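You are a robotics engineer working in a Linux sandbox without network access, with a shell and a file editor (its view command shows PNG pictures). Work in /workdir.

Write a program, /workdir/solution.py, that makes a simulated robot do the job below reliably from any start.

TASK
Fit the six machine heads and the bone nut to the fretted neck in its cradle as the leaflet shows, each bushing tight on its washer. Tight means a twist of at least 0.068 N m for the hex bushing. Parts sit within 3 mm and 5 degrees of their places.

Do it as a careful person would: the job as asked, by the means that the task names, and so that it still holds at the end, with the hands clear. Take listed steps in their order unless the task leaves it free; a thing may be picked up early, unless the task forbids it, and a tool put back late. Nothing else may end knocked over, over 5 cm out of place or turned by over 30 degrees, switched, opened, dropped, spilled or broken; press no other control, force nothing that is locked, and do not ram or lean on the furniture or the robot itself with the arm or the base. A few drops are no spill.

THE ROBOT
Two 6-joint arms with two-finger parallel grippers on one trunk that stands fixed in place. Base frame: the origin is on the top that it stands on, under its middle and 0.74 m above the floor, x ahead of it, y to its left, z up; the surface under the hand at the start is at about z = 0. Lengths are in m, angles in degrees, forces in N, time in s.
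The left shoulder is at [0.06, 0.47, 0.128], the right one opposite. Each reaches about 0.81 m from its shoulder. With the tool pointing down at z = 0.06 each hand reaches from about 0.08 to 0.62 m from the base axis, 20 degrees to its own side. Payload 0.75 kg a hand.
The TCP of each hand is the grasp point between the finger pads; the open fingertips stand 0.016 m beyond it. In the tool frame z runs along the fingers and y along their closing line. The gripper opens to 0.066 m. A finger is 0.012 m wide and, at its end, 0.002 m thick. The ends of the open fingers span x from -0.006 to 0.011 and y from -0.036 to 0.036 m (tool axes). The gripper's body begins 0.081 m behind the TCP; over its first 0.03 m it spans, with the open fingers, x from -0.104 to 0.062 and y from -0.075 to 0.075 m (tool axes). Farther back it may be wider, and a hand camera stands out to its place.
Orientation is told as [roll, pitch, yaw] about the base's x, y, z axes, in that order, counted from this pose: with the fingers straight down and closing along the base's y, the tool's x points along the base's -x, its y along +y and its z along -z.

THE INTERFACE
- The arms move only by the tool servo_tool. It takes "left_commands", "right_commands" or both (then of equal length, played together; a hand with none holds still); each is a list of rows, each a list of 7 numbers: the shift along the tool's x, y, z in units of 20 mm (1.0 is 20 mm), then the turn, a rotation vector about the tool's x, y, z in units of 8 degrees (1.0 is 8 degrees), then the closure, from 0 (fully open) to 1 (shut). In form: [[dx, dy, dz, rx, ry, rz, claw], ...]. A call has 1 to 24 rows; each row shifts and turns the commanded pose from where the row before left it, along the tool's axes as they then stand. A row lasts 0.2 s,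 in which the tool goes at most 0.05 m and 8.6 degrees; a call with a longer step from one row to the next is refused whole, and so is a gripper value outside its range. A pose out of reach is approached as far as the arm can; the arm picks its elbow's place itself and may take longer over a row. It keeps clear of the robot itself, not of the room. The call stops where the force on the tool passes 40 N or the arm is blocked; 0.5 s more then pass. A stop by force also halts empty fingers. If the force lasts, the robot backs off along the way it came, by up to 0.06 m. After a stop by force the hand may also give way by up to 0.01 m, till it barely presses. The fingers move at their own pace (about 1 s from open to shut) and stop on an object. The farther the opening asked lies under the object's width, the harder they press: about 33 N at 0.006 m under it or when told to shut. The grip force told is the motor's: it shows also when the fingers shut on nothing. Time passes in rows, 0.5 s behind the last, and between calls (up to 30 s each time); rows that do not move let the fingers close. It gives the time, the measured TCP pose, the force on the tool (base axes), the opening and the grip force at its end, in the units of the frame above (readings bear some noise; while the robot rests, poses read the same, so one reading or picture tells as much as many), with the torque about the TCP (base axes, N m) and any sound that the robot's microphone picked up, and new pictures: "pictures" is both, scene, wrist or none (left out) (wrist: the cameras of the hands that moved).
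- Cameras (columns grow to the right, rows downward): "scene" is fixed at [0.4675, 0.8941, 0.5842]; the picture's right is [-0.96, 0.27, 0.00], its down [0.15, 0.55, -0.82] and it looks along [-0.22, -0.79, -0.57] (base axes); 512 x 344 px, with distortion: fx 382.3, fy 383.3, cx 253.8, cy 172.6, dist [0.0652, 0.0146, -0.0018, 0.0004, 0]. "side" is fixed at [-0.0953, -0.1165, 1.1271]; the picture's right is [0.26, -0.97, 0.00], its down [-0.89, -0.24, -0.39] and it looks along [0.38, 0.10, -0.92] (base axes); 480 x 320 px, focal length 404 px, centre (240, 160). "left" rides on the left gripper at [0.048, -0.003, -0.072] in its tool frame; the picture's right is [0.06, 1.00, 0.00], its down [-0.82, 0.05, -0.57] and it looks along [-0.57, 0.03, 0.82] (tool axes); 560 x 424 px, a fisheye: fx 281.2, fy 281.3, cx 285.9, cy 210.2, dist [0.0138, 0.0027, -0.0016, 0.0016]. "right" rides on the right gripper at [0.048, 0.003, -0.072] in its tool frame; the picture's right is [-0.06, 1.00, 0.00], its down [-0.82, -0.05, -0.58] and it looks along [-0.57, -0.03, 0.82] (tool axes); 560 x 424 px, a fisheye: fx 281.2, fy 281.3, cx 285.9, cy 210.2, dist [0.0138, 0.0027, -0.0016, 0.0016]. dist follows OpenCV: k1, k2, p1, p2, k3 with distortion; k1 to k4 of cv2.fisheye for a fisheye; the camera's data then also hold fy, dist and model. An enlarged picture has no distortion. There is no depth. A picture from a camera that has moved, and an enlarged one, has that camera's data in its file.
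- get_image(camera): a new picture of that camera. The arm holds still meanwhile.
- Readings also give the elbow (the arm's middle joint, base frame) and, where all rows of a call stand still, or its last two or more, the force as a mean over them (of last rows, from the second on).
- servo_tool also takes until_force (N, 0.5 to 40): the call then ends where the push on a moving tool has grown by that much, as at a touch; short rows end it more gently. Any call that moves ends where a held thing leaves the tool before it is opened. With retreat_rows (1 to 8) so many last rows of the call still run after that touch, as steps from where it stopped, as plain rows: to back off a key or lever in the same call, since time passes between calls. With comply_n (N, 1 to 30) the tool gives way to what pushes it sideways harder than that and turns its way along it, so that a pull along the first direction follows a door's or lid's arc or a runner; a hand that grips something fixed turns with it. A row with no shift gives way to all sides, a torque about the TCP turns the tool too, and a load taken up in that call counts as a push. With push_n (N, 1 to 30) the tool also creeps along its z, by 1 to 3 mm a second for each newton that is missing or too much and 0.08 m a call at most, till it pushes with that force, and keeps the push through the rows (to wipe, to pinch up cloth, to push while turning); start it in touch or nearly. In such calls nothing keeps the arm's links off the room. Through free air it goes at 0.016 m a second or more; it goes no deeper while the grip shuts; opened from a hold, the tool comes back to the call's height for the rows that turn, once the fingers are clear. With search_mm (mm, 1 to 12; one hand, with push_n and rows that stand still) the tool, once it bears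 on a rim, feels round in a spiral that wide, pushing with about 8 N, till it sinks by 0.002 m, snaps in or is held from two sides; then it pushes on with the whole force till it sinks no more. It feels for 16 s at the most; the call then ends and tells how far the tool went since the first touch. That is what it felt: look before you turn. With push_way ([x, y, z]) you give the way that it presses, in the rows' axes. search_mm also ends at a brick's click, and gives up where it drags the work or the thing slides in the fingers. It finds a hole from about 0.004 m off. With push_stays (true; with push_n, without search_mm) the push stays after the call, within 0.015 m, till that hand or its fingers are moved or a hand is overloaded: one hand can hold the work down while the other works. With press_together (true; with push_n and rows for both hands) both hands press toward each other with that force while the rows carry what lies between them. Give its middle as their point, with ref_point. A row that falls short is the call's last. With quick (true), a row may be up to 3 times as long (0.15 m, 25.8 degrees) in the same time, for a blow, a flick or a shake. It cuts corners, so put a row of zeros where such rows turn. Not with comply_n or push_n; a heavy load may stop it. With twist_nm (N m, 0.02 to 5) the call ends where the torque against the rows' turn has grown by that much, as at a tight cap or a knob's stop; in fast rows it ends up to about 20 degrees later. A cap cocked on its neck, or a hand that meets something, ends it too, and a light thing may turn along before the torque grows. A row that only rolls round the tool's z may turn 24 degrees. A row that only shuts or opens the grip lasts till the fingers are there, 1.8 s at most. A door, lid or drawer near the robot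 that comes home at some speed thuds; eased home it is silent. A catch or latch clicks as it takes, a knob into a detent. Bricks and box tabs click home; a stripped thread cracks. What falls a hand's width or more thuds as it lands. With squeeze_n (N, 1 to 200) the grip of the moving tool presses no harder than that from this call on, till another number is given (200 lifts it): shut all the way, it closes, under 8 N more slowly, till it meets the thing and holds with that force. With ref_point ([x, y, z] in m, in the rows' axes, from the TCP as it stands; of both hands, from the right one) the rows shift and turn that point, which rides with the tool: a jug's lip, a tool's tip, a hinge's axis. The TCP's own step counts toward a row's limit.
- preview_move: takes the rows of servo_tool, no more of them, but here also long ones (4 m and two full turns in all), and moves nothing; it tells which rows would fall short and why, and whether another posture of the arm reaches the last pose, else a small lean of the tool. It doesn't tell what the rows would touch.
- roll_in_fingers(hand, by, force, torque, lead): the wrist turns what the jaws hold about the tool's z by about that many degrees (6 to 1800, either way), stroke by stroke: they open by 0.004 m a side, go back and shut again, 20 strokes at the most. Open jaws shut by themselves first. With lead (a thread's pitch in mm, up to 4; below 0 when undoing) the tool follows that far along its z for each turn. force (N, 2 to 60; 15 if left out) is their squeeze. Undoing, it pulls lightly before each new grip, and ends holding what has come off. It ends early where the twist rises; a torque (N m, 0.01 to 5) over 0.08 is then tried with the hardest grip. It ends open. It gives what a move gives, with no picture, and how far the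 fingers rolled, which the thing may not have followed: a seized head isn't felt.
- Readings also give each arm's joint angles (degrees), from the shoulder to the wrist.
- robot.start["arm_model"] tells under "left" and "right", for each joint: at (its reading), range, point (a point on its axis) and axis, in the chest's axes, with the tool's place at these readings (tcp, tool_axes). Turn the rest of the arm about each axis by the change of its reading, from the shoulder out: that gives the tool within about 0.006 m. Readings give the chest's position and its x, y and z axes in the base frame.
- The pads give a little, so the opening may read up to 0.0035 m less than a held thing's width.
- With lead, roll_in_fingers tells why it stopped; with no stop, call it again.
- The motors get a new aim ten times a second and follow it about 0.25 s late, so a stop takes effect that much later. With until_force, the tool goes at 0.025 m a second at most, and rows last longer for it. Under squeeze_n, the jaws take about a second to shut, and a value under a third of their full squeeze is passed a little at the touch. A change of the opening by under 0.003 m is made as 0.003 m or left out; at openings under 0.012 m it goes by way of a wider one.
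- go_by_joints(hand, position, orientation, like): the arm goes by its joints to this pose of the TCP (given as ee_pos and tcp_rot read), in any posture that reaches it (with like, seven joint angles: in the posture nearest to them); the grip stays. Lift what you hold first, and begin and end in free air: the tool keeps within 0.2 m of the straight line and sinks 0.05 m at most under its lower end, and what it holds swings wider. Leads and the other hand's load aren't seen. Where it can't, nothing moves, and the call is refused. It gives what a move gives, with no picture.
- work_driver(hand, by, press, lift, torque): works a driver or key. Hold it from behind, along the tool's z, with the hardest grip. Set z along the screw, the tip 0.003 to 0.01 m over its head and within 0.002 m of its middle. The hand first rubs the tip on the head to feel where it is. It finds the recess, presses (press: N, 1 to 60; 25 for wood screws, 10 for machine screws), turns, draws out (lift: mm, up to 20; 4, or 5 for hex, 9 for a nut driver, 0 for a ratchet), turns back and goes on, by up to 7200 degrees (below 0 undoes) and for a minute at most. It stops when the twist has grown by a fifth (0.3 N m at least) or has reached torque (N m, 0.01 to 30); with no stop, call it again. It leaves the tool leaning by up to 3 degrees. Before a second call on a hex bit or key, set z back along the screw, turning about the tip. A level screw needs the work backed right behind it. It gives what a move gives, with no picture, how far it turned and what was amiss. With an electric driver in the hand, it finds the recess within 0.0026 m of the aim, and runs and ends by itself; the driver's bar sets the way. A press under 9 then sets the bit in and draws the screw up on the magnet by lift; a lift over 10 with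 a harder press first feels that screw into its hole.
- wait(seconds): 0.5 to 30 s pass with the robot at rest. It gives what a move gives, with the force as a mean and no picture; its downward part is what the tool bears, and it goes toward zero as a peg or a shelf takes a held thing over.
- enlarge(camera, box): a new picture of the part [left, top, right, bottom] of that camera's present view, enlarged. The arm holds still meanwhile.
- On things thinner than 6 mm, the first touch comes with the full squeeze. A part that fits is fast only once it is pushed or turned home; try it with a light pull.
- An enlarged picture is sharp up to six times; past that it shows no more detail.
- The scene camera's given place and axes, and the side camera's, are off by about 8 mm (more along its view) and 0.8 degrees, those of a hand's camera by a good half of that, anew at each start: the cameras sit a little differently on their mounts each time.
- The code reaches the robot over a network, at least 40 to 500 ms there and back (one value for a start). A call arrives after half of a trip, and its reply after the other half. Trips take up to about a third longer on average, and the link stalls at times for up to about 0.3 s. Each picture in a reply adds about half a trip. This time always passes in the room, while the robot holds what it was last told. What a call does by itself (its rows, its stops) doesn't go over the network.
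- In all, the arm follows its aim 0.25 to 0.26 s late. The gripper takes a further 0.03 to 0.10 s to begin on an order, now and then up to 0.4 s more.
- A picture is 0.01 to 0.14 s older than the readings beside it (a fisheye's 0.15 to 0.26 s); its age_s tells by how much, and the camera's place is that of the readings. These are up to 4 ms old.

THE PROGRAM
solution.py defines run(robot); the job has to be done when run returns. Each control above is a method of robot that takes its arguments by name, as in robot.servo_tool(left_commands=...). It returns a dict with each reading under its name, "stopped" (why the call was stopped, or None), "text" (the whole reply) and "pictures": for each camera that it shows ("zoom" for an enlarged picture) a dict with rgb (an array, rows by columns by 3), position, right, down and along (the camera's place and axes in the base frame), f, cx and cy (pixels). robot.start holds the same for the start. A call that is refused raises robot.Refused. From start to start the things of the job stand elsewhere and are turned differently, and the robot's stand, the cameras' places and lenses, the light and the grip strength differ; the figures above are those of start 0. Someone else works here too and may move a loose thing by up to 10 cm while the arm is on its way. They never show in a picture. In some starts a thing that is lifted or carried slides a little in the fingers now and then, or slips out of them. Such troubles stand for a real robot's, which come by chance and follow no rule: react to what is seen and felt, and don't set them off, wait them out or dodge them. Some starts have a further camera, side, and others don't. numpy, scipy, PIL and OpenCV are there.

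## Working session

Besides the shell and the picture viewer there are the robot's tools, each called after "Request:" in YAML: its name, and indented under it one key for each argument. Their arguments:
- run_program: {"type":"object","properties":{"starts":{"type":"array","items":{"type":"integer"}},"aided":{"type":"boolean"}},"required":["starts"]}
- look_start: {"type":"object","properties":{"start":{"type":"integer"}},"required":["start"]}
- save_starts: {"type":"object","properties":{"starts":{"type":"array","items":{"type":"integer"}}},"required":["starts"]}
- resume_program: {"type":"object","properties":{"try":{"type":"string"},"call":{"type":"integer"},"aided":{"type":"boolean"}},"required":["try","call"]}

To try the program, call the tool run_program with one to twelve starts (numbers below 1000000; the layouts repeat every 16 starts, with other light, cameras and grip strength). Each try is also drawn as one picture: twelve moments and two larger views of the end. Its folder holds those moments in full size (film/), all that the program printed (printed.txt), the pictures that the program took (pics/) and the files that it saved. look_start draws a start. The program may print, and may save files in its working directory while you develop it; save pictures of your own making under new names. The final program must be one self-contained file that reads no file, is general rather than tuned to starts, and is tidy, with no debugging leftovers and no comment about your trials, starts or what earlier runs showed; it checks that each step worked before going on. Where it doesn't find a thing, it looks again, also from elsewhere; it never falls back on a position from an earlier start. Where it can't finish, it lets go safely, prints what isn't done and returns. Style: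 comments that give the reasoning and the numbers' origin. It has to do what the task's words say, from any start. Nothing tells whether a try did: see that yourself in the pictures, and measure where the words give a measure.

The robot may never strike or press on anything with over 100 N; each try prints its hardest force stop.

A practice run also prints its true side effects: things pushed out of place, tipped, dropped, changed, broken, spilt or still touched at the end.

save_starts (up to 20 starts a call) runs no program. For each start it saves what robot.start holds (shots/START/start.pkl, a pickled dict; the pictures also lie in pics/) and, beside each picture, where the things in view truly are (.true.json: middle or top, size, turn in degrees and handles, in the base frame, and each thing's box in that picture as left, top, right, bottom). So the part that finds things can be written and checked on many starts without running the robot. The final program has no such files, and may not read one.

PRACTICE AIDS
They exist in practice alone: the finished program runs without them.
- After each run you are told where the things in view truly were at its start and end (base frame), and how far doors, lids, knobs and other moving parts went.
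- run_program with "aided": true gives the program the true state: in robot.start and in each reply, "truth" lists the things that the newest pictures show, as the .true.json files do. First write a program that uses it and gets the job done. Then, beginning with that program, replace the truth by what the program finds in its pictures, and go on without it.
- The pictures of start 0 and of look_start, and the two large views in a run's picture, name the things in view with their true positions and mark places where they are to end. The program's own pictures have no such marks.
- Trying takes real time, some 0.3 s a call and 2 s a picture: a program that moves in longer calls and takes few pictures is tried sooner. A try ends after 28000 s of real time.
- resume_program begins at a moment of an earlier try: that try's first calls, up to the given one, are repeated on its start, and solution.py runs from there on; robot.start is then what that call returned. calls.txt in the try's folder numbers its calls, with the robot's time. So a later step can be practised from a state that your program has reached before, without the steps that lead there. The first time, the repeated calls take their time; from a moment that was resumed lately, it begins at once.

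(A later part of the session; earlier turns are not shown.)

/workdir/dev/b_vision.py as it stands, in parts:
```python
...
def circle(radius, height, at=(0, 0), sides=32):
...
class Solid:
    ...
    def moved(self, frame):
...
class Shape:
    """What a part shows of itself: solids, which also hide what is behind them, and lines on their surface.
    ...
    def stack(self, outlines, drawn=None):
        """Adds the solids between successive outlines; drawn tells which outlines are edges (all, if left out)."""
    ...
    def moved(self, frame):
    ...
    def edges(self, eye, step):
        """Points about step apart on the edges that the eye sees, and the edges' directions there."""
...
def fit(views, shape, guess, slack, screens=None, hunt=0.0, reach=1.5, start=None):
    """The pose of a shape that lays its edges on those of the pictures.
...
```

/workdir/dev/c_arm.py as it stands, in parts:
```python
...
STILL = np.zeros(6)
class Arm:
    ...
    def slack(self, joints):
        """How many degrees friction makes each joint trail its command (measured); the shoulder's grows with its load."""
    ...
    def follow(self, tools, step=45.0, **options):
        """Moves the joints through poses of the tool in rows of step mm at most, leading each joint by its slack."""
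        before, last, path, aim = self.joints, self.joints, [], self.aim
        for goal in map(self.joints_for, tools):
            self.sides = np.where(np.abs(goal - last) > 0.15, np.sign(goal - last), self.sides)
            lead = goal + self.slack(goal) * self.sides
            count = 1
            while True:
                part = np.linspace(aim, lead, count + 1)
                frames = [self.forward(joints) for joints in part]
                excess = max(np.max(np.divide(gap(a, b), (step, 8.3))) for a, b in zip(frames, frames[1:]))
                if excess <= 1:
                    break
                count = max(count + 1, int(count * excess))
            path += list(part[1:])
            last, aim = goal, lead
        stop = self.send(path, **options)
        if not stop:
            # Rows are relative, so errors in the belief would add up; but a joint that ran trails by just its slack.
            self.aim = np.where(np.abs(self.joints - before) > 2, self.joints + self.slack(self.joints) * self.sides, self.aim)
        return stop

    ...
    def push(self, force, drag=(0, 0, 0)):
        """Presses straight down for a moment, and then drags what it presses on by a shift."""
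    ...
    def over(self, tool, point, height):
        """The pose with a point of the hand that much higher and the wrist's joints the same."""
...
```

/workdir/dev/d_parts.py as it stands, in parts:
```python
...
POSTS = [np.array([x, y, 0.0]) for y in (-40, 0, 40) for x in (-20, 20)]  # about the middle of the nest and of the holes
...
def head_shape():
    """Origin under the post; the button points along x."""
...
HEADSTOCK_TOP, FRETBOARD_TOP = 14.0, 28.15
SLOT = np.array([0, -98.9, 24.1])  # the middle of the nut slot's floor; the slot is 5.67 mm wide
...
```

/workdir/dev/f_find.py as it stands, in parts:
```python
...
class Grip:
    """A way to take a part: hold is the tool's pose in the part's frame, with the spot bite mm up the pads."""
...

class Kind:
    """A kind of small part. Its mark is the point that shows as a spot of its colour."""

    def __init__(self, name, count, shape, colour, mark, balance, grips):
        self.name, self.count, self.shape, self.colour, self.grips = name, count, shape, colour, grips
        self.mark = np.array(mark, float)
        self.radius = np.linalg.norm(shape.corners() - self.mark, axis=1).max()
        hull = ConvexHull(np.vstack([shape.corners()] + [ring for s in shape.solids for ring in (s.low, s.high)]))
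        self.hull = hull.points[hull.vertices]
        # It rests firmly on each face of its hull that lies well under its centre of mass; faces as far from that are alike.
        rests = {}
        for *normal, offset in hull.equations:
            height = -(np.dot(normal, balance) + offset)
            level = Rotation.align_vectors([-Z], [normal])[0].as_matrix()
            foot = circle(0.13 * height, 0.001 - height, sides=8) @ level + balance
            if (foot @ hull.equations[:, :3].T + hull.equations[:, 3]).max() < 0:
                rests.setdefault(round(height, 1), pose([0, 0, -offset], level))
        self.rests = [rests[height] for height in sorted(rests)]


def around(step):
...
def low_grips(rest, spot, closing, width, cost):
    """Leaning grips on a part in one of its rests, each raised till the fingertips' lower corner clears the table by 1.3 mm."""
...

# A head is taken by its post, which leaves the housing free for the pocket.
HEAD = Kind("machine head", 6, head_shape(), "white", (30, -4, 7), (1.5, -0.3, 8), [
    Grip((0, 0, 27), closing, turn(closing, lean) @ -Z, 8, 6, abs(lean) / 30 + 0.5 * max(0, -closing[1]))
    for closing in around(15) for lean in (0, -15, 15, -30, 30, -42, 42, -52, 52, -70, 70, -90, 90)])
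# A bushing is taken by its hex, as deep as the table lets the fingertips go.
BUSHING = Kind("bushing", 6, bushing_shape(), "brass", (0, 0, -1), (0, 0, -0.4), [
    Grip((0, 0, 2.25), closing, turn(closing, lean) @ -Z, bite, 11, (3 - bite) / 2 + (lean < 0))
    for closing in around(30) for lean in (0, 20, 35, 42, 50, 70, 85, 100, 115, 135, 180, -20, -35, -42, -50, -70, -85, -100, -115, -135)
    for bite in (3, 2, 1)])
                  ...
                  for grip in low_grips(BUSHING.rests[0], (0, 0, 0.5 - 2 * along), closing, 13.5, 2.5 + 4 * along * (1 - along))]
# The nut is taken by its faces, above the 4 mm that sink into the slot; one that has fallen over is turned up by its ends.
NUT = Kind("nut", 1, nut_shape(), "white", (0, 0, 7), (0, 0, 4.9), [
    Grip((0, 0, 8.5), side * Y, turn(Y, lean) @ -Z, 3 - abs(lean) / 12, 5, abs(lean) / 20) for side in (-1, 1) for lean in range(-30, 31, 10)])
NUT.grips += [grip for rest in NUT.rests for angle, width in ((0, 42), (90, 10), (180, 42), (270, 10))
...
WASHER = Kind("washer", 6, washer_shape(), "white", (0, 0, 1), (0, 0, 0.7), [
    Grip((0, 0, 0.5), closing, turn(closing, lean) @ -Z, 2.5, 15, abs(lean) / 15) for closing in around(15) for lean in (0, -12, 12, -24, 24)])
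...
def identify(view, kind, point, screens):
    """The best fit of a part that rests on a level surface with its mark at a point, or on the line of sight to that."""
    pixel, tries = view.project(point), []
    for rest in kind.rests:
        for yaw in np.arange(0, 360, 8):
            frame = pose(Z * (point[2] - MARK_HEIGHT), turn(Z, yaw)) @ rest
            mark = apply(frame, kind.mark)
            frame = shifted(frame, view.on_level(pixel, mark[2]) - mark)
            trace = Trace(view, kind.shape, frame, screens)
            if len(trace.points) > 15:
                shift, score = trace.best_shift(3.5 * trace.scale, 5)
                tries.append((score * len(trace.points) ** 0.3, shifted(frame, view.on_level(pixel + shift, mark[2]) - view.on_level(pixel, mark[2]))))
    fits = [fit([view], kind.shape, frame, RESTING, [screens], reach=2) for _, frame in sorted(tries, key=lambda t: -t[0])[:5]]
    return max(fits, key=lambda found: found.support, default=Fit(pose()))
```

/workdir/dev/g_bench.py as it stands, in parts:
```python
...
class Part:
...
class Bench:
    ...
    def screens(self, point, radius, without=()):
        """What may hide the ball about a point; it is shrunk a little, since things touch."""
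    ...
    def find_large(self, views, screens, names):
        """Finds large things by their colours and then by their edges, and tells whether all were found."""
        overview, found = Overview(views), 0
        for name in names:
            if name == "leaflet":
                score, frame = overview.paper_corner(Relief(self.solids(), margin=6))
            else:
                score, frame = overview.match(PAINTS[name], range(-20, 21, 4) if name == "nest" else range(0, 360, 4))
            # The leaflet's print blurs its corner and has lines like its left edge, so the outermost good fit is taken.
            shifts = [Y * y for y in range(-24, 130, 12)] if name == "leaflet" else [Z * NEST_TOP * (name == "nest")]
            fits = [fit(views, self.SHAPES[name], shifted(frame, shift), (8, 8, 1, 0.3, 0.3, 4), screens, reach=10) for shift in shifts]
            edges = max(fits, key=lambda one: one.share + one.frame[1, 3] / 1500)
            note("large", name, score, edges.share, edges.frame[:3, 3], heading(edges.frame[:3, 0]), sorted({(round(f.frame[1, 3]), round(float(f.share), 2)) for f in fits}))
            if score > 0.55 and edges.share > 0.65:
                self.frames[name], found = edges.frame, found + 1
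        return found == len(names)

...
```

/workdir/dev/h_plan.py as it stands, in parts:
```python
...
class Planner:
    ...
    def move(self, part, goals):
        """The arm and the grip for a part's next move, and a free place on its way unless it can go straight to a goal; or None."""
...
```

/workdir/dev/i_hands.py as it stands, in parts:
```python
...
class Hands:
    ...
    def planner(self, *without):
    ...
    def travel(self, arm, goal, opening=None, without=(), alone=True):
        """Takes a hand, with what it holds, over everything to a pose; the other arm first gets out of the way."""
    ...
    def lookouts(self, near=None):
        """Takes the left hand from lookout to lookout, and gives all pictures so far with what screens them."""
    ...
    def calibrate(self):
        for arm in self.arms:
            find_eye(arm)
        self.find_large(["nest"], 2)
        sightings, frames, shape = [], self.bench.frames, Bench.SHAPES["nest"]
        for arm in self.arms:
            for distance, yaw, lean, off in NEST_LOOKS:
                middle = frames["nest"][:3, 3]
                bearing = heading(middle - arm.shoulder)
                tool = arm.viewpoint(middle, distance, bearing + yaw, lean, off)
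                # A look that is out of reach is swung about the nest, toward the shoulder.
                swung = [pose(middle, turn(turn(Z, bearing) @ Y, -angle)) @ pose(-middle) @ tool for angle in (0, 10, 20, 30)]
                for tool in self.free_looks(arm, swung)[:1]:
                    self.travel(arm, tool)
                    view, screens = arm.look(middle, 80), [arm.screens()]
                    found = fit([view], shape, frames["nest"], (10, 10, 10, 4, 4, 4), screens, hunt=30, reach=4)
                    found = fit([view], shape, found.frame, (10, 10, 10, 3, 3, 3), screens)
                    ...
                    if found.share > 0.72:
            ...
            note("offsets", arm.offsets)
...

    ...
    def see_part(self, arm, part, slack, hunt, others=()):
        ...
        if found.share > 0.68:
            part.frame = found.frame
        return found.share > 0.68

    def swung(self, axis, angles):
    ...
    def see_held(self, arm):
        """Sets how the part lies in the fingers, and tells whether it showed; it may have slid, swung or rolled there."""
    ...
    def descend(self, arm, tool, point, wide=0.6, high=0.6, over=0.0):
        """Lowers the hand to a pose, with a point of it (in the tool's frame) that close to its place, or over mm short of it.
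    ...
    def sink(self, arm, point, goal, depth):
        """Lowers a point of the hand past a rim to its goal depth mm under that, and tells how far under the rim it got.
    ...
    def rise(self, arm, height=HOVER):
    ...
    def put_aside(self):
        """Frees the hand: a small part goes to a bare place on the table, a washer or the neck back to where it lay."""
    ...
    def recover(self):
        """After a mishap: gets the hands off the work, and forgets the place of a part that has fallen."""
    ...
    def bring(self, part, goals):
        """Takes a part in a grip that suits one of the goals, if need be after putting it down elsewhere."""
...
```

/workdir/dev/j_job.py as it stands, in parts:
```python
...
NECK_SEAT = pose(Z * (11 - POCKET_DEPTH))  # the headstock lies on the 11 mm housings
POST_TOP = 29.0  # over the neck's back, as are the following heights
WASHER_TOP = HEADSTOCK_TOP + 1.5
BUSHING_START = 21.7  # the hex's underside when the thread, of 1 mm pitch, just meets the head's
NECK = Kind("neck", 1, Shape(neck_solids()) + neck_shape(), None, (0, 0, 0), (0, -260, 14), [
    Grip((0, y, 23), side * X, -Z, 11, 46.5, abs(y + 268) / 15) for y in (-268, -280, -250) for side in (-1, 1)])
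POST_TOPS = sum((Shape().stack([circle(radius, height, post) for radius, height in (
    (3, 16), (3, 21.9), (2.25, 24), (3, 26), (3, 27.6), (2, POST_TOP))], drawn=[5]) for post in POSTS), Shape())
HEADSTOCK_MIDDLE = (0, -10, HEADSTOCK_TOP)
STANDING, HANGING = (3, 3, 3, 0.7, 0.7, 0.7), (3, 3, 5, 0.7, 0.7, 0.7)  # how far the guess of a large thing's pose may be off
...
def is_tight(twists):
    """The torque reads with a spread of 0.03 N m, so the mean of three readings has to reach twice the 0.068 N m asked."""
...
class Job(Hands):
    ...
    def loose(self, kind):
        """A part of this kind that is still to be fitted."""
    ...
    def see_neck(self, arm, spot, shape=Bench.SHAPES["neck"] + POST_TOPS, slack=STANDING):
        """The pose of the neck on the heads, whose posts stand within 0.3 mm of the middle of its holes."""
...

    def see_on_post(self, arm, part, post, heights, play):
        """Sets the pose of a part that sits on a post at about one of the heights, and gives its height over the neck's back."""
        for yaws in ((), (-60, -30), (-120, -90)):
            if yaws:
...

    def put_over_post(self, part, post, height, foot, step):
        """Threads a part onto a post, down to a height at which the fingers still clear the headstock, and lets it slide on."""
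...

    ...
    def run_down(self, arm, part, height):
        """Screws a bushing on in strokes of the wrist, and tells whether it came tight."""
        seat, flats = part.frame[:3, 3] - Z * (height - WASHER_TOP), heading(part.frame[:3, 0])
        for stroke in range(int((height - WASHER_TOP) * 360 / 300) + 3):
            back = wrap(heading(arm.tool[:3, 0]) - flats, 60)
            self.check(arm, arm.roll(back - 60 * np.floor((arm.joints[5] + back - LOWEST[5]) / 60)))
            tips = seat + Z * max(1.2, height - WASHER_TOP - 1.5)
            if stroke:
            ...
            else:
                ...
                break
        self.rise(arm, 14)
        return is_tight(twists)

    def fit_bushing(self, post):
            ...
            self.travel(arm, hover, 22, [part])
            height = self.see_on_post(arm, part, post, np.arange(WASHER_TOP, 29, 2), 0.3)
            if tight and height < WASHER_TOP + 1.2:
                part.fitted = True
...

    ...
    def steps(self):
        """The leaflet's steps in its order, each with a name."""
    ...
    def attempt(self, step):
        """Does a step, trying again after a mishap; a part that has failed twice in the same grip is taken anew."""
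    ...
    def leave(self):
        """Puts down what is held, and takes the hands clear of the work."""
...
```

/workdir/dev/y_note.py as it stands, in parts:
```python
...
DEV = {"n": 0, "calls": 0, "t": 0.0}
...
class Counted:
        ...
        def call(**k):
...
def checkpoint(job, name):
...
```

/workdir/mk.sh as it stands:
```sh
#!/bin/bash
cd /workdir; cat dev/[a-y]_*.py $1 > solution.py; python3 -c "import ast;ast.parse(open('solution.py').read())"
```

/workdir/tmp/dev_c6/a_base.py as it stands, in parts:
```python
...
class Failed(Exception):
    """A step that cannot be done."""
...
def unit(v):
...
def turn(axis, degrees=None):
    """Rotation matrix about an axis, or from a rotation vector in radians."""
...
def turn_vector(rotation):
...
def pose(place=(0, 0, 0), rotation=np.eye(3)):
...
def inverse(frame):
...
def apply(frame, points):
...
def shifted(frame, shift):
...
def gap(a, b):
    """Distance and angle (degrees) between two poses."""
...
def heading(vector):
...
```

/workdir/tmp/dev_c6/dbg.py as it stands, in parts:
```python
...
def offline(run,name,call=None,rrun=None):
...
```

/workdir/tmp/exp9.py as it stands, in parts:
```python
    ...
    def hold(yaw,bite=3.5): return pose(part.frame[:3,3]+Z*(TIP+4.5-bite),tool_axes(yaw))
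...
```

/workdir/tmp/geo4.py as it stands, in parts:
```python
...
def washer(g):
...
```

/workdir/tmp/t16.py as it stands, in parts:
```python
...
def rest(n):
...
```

```bash
cd /workdir; python3 - <<'EOF'
import re
def sub(f,a,b,n=1):
    s=open(f).read(); assert s.count(a)>=1,(f,a); assert n==0 or s.count(a)==n,(f,a,s.count(a)); open(f,'w').write(s.replace(a,b))
# aim belief
sub('dev/c_arm.py','''            self.aim = np.where(np.abs(self.joints - before) > 2, self.joints + self.slack(self.joints) * self.sides, self.aim)
''','''            slack = self.slack(self.joints)
            lead = np.clip(self.aim - self.joints, -slack - 0.2, slack + 0.2)  # and no joint by much more
            self.aim = self.joints + np.where(np.abs(self.joints - before) > 2, slack * self.sides, lead)
''')
# rests
sub('dev/f_find.py','''        # It rests firmly on each face of its hull that lies well under its centre of mass; faces as far from that are alike.
        rests = {}
        for *normal, offset in hull.equations:
            height = -(np.dot(normal, balance) + offset)
            level = Rotation.align_vectors([-Z], [normal])[0].as_matrix()
            foot = circle(0.13 * height, 0.001 - height, sides=8) @ level + balance
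            if (foot @ hull.equations[:, :3].T + hull.equations[:, 3]).max() < 0:
                rests.setdefault(round(height, 1), pose([0, 0, -offset], level))
        self.rests = [rests[height] for height in sorted(rests)]
''','''        # It is only put down in a firm rest, but may be found in any; the centre of mass is only estimated.
        self.rests, self.any_rests = rests_on(hull.equations, balance, 0.13), rests_on(hull.equations, balance, 0.0)
''')
sub('dev/f_find.py','''class Kind:''','''def rests_on(faces, balance, margin):
    """The poses of a convex body on those faces that lie under its centre of mass with a margin, the lowest first."""
    rests = {}
    for *normal, offset in faces:
        height = -(np.dot(normal, balance) + offset)
        level = Rotation.align_vectors([-Z], [normal])[0].as_matrix()
        foot = circle(margin * height, 0.001 - height, sides=8) @ level + balance
        if (foot @ faces[:, :3].T + faces[:, 3]).max() < 0:
            rests.setdefault(round(height, 1), pose([0, 0, -offset], level))  # faces as far from the centre are alike
    return [rests[height] for height in sorted(rests)]


class Kind:''')
sub('dev/f_find.py','for rest in kind.rests:\n        for yaw in np.arange(0, 360, 8)','for rest in kind.any_rests:\n        for yaw in np.arange(0, 360, 8)')
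EOF
cat > tmp/t18.py <<'EOF'
exec(open('/workdir/dev/dbg.py').read())
for k in (BUSHING,NUT,WASHER): print(k.name,[(-r[2,:3]).round(2).tolist() for r in k.rests],'\n   ',[(-r[2,:3]).round(2).tolist() for r in k.any_rests])
eq=ConvexHull(HEAD.hull).equations
for b in ((1.5,-.3,8),(3,-.4,8),(5,-.7,7.7),(6,-.8,7.8),(6,-.8,8.5)):
    for m in (.13,.03,0): print(b,m,[(-r[2,:3]).round(2).tolist() for r in rests_on(eq,b,m)])
EOF
python3 tmp/t18.py
```

```text
bushing [[0.86, 0.49, -0.15], [-0.0, -0.0, -1.0]] 
    [[0.86, 0.49, -0.15], [-0.0, -0.0, -1.0]]
nut [[-0.0, -1.0, -0.0], [-0.0, -0.0, -1.0], [0.0, -0.0, 1.0]] 
    [[-0.0, -1.0, -0.0], [-0.0, -0.0, -1.0], [0.0, -0.0, 1.0], [-1.0, -0.0, -0.0]]
washer [[-0.0, -0.0, -1.0], [0.0, -0.0, 1.0]] 
    [[-0.0, -0.0, -1.0], [0.0, -0.0, 1.0]]
(1.5, -0.3, 8) 0.13 [[-0.0, -0.0, -1.0], [0.0, 1.0, -0.0], [-0.06, -0.97, 0.25], [-0.96, -0.0, 0.27]]
(1.5, -0.3, 8) 0.03 [[-0.0, -0.0, -1.0], [0.0, 1.0, -0.0], [-0.06, -0.97, 0.25], [-0.96, -0.0, 0.27]]
(1.5, -0.3, 8) 0 [[-0.0, -0.0, -1.0], [0.0, 1.0, -0.0], [-0.06, -0.97, 0.25], [-0.96, -0.0, 0.27], [0.69, -0.0, 0.73], [0.0, -0.0, 1.0]]
(3, -0.4, 8) 0.13 [[-0.0, -0.0, -1.0], [-0.06, -0.97, 0.25], [-0.96, -0.0, 0.27]]
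(3, -0.4, 8) 0.03 [[-0.0, -0.0, -1.0], [-0.06, -0.97, 0.25], [0.0, 0.97, 0.24], [-0.96, -0.0, 0.27]]
(3, -0.4, 8) 0 [[-0.0, -0.0, -1.0], [-0.06, -0.97, 0.25], [0.0, 0.97, 0.24], [-0.96, -0.0, 0.27], [0.69, -0.0, 0.73]]
(5, -0.7, 7.7) 0.13 [[-0.0, -0.0, -1.0], [-0.06, -0.97, 0.25], [0.0, 1.0, -0.0], [-0.96, -0.0, 0.27]]
(5, -0.7, 7.7) 0.03 [[-0.0, -0.0, -1.0], [-0.06, -0.97, 0.25], [0.0, 1.0, -0.0], [0.0, 0.97, 0.24], [-0.96, -0.0, 0.27]]
(5, -0.7, 7.7) 0 [[-0.0, -0.0, -1.0], [-0.06, -0.97, 0.25], [0.0, 1.0, -0.0], [0.0, 0.97, 0.24], [-0.96, -0.0, 0.27], [-0.89, -0.45, -0.0], [0.69, -0.0, 0.73], [0.65, -0.2, 0.74]]
(6, -0.8, 7.8) 0.13 [[-0.0, -0.0, -1.0], [-0.06, -0.97, 0.25], [0.0, 1.0, -0.0], [-0.96, -0.0, 0.27]]
(6, -0.8, 7.8) 0.03 [[-0.0, -0.0, -1.0], [-0.06, -0.97, 0.25], [-0.08, -1.0, 0.0], [0.0, 1.0, -0.0], [0.0, 0.97, 0.24], [-0.96, -0.0, 0.27], [-1.0, -0.0, -0.0], [0.69, -0.0, 0.73]]
(6, -0.8, 7.8) 0 [[-0.0, -0.0, -1.0], [-0.06, -0.97, 0.25], [-0.08, -1.0, 0.0], [0.0, 1.0, -0.0], [0.0, 0.97, 0.24], [0.15, 0.95, 0.27], [-0.96, -0.0, 0.27], [-1.0, -0.0, -0.0], [-0.84, 0.43, 0.33], [0.69, -0.0, 0.73], [0.65, -0.2, 0.74]]
(6, -0.8, 8.5) 0.13 [[-0.0, -0.0, -1.0], [-0.06, -0.97, 0.25], [-0.96, -0.0, 0.27]]
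(6, -0.8, 8.5) 0.03 [[-0.0, -0.0, -1.0], [-0.06, -0.97, 0.25], [0.0, 0.97, 0.24], [-0.96, -0.0, 0.27], [-1.0, -0.0, -0.0], [0.69, -0.0, 0.73]]
(6, -0.8, 8.5) 0 [[-0.0, -0.0, -1.0], [-0.06, -0.97, 0.25], [-0.08, -1.0, 0.0], [0.0, 0.97, 0.24], [0.15, 0.95, 0.27], [-0.96, -0.0, 0.27], [-1.0, -0.0, -0.0], [-0.84, 0.43, 0.33], [0.69, -0.0, 0.73]]
```

```bash
cd /workdir; cat > dev/ed.py <<'EOF'
def sub(f,a,b,n=1):
    f='/workdir/dev/'+f+'.py'; s=open(f).read(); assert s.count(a)>=1,(f,a); assert n==0 or s.count(a)==n,(f,a,s.count(a)); open(f,'w').write(s.replace(a,b))
EOF
python3 - <<'EOF'
exec(open('/workdir/dev/ed.py').read())
sub('f_find','rests_on(hull.equations, balance, 0.0)','rests_on(hull.equations, balance, 0.03)')
sub('f_find','''            rests.setdefault(round(height, 1), pose([0, 0, -offset], level))  # faces as far from the centre are alike
    return [rests[height] for height in sorted(rests)]''','''            rests.setdefault((round(height, 1), round(normal[2], 1)), pose([0, 0, -offset], level))  # like faces count once
    return [rests[key] for key in sorted(rests)]''')
sub('f_find','''# A head is taken by its post, which leaves the housing free for the pocket.
HEAD = Kind("machine head", 6, head_shape(), "white", (30, -4, 7), (1.5, -0.3, 8), [
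    Grip((0, 0, 27), closing, turn(closing, lean) @ -Z, 8, 6,''','''# A head is taken by its post, which leaves the housing free for the pocket; it tips easily, so the fingers come wide open.
HEAD = Kind("machine head", 6, head_shape(), "white", (30, -4, 7), (6, -0.8, 7.8), [
    Grip((0, 0, 27), closing, turn(closing, lean) @ -Z, 8, 18,''')
sub('g_bench','if score > 0.55 and edges.share > 0.65:','if score > 0.35 and edges.share > 0.75:')
sub('i_hands','''        self.find_large(["nest"], 2)
''','''        # Till the arm's errors are known its pictures disagree, so each is searched by itself.
        if not any(self.bench.find_large(views[-1:], screens[-1:], ["nest"]) for views, screens in self.lookouts()):
            raise Failed("the nest is not in sight")
''')
sub('j_job','''BUSHING_START = 21.7  # the hex's underside when the thread, of 1 mm pitch, just meets the head's
''','')
sub('j_job','''POST_TOPS = sum((Shape().stack([circle(radius, height, post) for radius, height in (
    (3, 16), (3, 21.9), (2.25, 24), (3, 26), (3, 27.6), (2, POST_TOP))], drawn=[5]) for post in POSTS), Shape())
''','''POST_RINGS = [circle(radius, height) for radius, height in ((3, 16), (3, 21.9), (2.25, 24), (3, 26), (3, 27.6), (2, POST_TOP))]
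POST_TOPS = sum((Shape().stack(POST_RINGS, drawn=[5]).moved(pose(post)) for post in POSTS), Shape())
KNOB = Shape().stack(POST_RINGS[2:], drawn=[2, 3])  # the end of a post, which shows above a bushing
''')
sub('j_job','''    def see_on_post(self, arm, part, post, heights, play):
        """Sets the pose of a part that sits on a post at about one of the heights, and gives its height over the neck's back."""
''','''    def see_on_post(self, arm, part, post, heights, play):
        """Sets the pose of a part that sits on a post at about one of the heights over the neck's back, and gives the picture."""
''')
sub('j_job','''                part.frame = found.frame
                return off[2, 3]
''','''                part.frame = found.frame
                return view, neck
''')
sub('j_job','''    def put_over_post(self''','''    def gauge_bushing(self, arm, part, post):
        """Sets the pose of a bushing on its post, and gives the height of its hex over the washer.

        Its size in the picture tells that only to 2 mm; where the line of sight to it meets the post tells it to 0.3 mm.
        """
        view, neck = self.see_on_post(arm, part, post, np.arange(WASHER_TOP, 29, 2), 0.3)
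        knob = fit([view], KNOB, neck @ pose(post), (2, 2, 0.3, 0.3, 0.3, 0.3), hunt=2, reach=1).frame
        eye, top = apply(inverse(knob), [view.frame[:3, 3], apply(part.frame, Z * 4.5)])
        sight = top - eye
        place = eye - sight * (eye[:2] @ sight[:2]) / (sight[:2] @ sight[:2]) - Z * 4.5
        part.frame = pose(apply(knob, place), part.frame[:3, :3])
        note("GAUGE", place)
        return place[2] - WASHER_TOP

    def put_over_post(self''')
sub('j_job','''        seat, flats = part.frame[:3, 3] - Z * (height - WASHER_TOP), heading(part.frame[:3, 0])
        for stroke in range(int((height - WASHER_TOP) * 360 / 300) + 3):''','''        seat, flats = part.frame[:3, 3] - Z * height, heading(part.frame[:3, 0])
        for stroke in range(int(height * 360 / 300) + 3):  # the pitch is 1 mm, and a stroke 300 degrees''')
sub('j_job','tips = seat + Z * max(1.2, height - WASHER_TOP - 1.5)','tips = seat + Z * max(1.6, height - 0.7)')
sub('j_job','''        self.rise(arm, 14)
        return is_tight(twists)''','''        self.rise(arm, 14)
        return gripped and is_tight(twists)''')
sub('j_job','''            height = self.see_on_post(arm, part, post, np.arange(WASHER_TOP, 29, 2), 0.3)
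            if tight and height < WASHER_TOP + 1.2:''','''            height = self.gauge_bushing(arm, part, post)
            if tight and height < 0.7:''')
EOF
cat > tmp/t18.py <<'EOF'
exec(open('/workdir/dev/dbg.py').read())
for k in (HEAD,BUSHING,NUT,WASHER): print(k.name,[(-r[2,:3]).round(2).tolist() for r in k.rests],'\n   ',[(-r[2,:3]).round(2).tolist() for r in k.any_rests])
job=offline('027_start19','0'); b=job.bench
note=lambda *a,**k:None
goals=[b.frames['nest']@pose(POSTS[3]-Z*5,turn(Z,0))]
for kind,goals in ((HEAD,goals),(BUSHING,[b.frames['nest']@NECK_SEAT@pose(POSTS[3]+Z*27,turn(Z,y)) for y in range(0,360,15)])):
  for r in kind.any_rests:
    out=[]
    for place in ((380,380,0),(230,250,0)):
      for yaw in (0,130,250):
        p=Part(kind,pose(place,turn(Z,yaw))@r); b.parts=[p]; chain=''; t=time.time()
        for _ in range(4):
            m=job.planner(p).move(p,goals)
            if m is None: chain+='X'; break
            if m[2] is None: chain+='D'; break
            chain+='v'; p.frame=m[2]
        out.append('%s %.0fs'%(chain,time.time()-t))
    print(kind.name,(-r[2,:3]).round(2),out,flush=True)
EOF
timeout 560 python3 tmp/t18.py
```

```text
machine head [[-0.0, -0.0, -1.0], [-0.06, -0.97, 0.25], [0.0, 1.0, -0.0], [-0.96, -0.0, 0.27]] 
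    [[-0.0, -0.0, -1.0], [-0.06, -0.97, 0.25], [-0.08, -1.0, 0.0], [0.0, 1.0, -0.0], [0.0, 0.97, 0.24], [-0.96, -0.0, 0.27], [-1.0, -0.0, -0.0], [0.69, -0.0, 0.73]]
bushing [[0.86, 0.49, -0.15], [0.0, -0.0, 1.0], [-0.0, -0.0, -1.0]] 
    [[0.86, 0.49, -0.15], [0.0, -0.0, 1.0], [-0.0, -0.0, -1.0]]
nut [[-0.0, -1.0, -0.0], [-0.0, -0.0, -1.0], [0.0, -0.0, 1.0]] 
    [[-0.0, -1.0, -0.0], [-0.0, -0.0, -1.0], [0.0, -0.0, 1.0], [-1.0, -0.0, -0.0]]
washer [[-0.0, -0.0, -1.0], [0.0, -0.0, 1.0]] 
    [[-0.0, -0.0, -1.0], [0.0, -0.0, 1.0]]
machine head [-0. -0. -1.] ['D 0s', 'D 0s', 'D 0s', 'D 0s', 'D 0s', 'D 0s']
machine head [-0.06 -0.97  0.25] ['X 0s', 'X 0s', 'X 0s', 'X 0s', 'X 0s', 'X 0s']
machine head [-0.08 -1.    0.  ] ['X 0s', 'X 0s', 'X 0s', 'X 0s', 'X 0s', 'X 0s']
machine head [ 0.  1. -0.] ['vD 0s', 'vD 0s', 'vD 0s', 'vD 0s', 'vD 0s', 'vD 0s']
machine head [0.   0.97 0.24] ['X 0s', 'X 0s', 'X 0s', 'X 0s', 'X 0s', 'X 0s']
machine head [-0.96 -0.    0.27] ['X 0s', 'X 0s', 'X 0s', 'X 0s', 'X 0s', 'X 0s']
machine head [-1. -0. -0.] ['vD 0s', 'D 0s', 'D 0s', 'D 0s', 'vX 0s', 'D 0s']
machine head [ 0.69 -0.    0.73] ['X 0s', 'X 0s', 'X 0s', 'X 0s', 'X 0s', 'X 0s']
bushing [ 0.86  0.49 -0.15] ['D 0s', 'vD 6s', 'D 0s', 'D 0s', 'D 0s', 'D 0s']
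bushing [ 0. -0.  1.] ['vvvv 11s', 'vvvv 11s', 'vvvv 12s', 'vvvv 11s', 'vvvv 11s', 'vvvv 11s']
bushing [-0. -0. -1.] ['D 1s', 'D 1s', 'D 1s', 'D 1s', 'D 1s', 'D 1s']
```

```bash
cd /workdir; python3 - <<'EOF'
exec(open('/workdir/dev/ed.py').read())
sub('f_find','''# A bushing is taken by its hex''','''# One that has fallen over is turned up in a leaning grip from the post's end.
HEAD.grips += [grip for rest in HEAD.any_rests[1:] for side in (-1, 1)
               for grip in low_grips(rest, (0, 0, 20), side * unit(np.cross(Z, rest[:3, 2])), 18, 2) if grip.hold[2, 2] < -0.1]
# A bushing is taken by its hex''')
sub('f_find','''# The nut is taken by its faces''','''# One that stands on its hex is laid down by its thread.
BUSHING.grips += [Grip((0, 0, -6.3), closing, turn(closing, lean) @ Z, 3, 11, 3) for closing in around(30) for lean in (-50, 50)]
# The nut is taken by its faces''')
EOF
timeout 560 python3 tmp/t18.py | tail -11
```

```text
machine head [-0. -0. -1.] ['D 0s', 'D 0s', 'D 0s', 'D 0s', 'D 0s', 'D 0s']
machine head [-0.06 -0.97  0.25] ['D 0s', 'D 0s', 'X 0s', 'D 0s', 'D 0s', 'D 0s']
machine head [-0.08 -1.    0.  ] ['D 0s', 'D 0s', 'vD 0s', 'D 0s', 'D 0s', 'D 0s']
machine head [ 0.  1. -0.] ['vD 0s', 'vD 0s', 'vD 1s', 'vD 1s', 'vD 0s', 'vD 1s']
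machine head [0.   0.97 0.24] ['vD 1s', 'vD 1s', 'vD 1s', 'vD 1s', 'vD 1s', 'vD 1s']
machine head [-0.96 -0.    0.27] ['vvvv 1s', 'vvvv 1s', 'vvvv 1s', 'vvvv 1s', 'vvvv 1s', 'vvvv 1s']
machine head [-1. -0. -0.] ['vD 1s', 'vD 1s', 'D 0s', 'D 0s', 'vvvv 1s', 'D 0s']
machine head [ 0.69 -0.    0.73] ['X 0s', 'X 0s', 'X 0s', 'X 0s', 'X 0s', 'X 0s']
bushing [ 0.86  0.49 -0.15] ['D 0s', 'vD 5s', 'D 0s', 'D 0s', 'D 0s', 'D 0s']
bushing [ 0. -0.  1.] ['vvvv 11s', 'vvvv 11s', 'vvvv 11s', 'vvvv 11s', 'vvvv 11s', 'vvvv 11s']
bushing [-0. -0. -1.] ['D 1s', 'D 1s', 'D 1s', 'D 1s', 'D 1s', 'D 1s']
```

```bash
cd /workdir; python3 - <<'EOF'
exec(open('/workdir/dev/ed.py').read())
sub('f_find','for lean in (-50, 50)]','for lean in (-54, -46, 46, 54)]')
s=open('/workdir/tmp/t18.py').read().replace("((HEAD,goals),(BUSHING","((BUSHING").replace("for y in range(0,360,15)])):","for y in range(0,360,15)]),):").replace("kind.any_rests:","kind.any_rests[1:2]:")
open('/workdir/tmp/t18b.py','w').write(s)
EOF
timeout 560 python3 tmp/t18b.py | tail -1
```

```text
bushing [ 0. -0.  1.] ['vvvv 13s', 'vD 4s', 'vD 3s', 'vD 3s', 'vD 3s', 'vD 3s']
```

```bash
cd /workdir; cat > tmp/exp.py <<'EOF'


def nut_trials(job, count):
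    part, foot, depth = job.loose(NUT), np.zeros(3), FRETBOARD_TOP - SLOT[2]
    for k in range(count):
        kind = "BCDE"[k % 4]
        try:
            frame = job.bench.frames["neck"]
            seats = [pose(SLOT, turn(Z, yaw)) for yaw in (0, 180)]
            goal = job.bring(part, [frame @ s for s in seats])
            arm, seat = job.holder, inverse(frame) @ goal
            out = np.sign((apply(frame, SLOT) - arm.shoulder) @ frame[:3, 1])
            if kind in "CE":
                seat = pose(SLOT - Y * out * (1.2 if kind == "C" else 0.6), turn(X, -out * 11) @ seat[:3, :3])
            if kind == "D":
                seat = shifted(seat, -Y * out * 0.9)
            for _ in range(2):
                job.travel(arm, arm.over(frame @ seat @ job.hold, apply(inverse(job.hold), foot), depth + 16))
                goal = job.see_neck(arm, SLOT) @ seat
                job.see_held(arm)
                tool, point = goal @ job.hold, apply(inverse(job.hold), foot)
                if gap(arm.tool, tool)[1] < 12:
                    break
            before = job.hold
            job.descend(arm, arm.over(tool, point, depth), point, 0.5, 1.3, 2.7)
            t0 = DEV["t"]
            if kind == "B":
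                stop = arm.call([STILL] * 4, push_n=8, push_way=(-arm.tool[2, :3]).tolist(), search_mm=3)
                note("TEXT", [l for l in arm.reply["text"].split("\n") if "left_" not in l and "right_" not in l][:3])
                first = 0
            else:
                first = job.sink(arm, point, apply(goal, foot), depth)
                if first < 2.5:
                    stop = arm.push(5 if kind == "E" else 7, frame[:3, 1] * out * 5)
            err = apply(arm.tool, point) - apply(goal, foot)
            job.see_held(arm)
            off = inverse(goal) @ part.frame
            note("TRIAL", kind, arm.side, "first", first, "end", err, "seen", off[:3, 3], np.degrees(turn_vector(off[:3, :3])), "slid", gap(before, job.hold)[1], arm.force, "took", DEV["t"] - t0)
            job.rise(arm, 26)
            if gap(job.hold, job.grip.hold)[1] > 7 or (job.hold - job.grip.hold)[2, 3] < -2.5:
                job.put_aside()
        except Mishap as mishap:
            note("MISHAP", mishap)
            job.recover()
            part = job.loose(NUT)


def run(robot):
    job = Job(Counted(robot))
    DEV["arms"] = job.arms
    for k, (name, step) in enumerate(job.steps()[:8]):
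        job.attempt(step)
        checkpoint(job, str(k))
    nut_trials(job, 8)
    job.leave()
EOF
python3 - <<'EOF'
exec(open('/workdir/dev/ed.py').read())
sub('f_find','Grip((0, 0, 8.5), side * Y, turn(Y, lean) @ -Z, 3 - abs(lean) / 12','Grip((0, 0, 8.5), side * Y, turn(Y, lean) @ -Z, 2.3 - abs(lean) / 12')
EOF
./mk.sh tmp/exp.py
```

```text
(no output)
```

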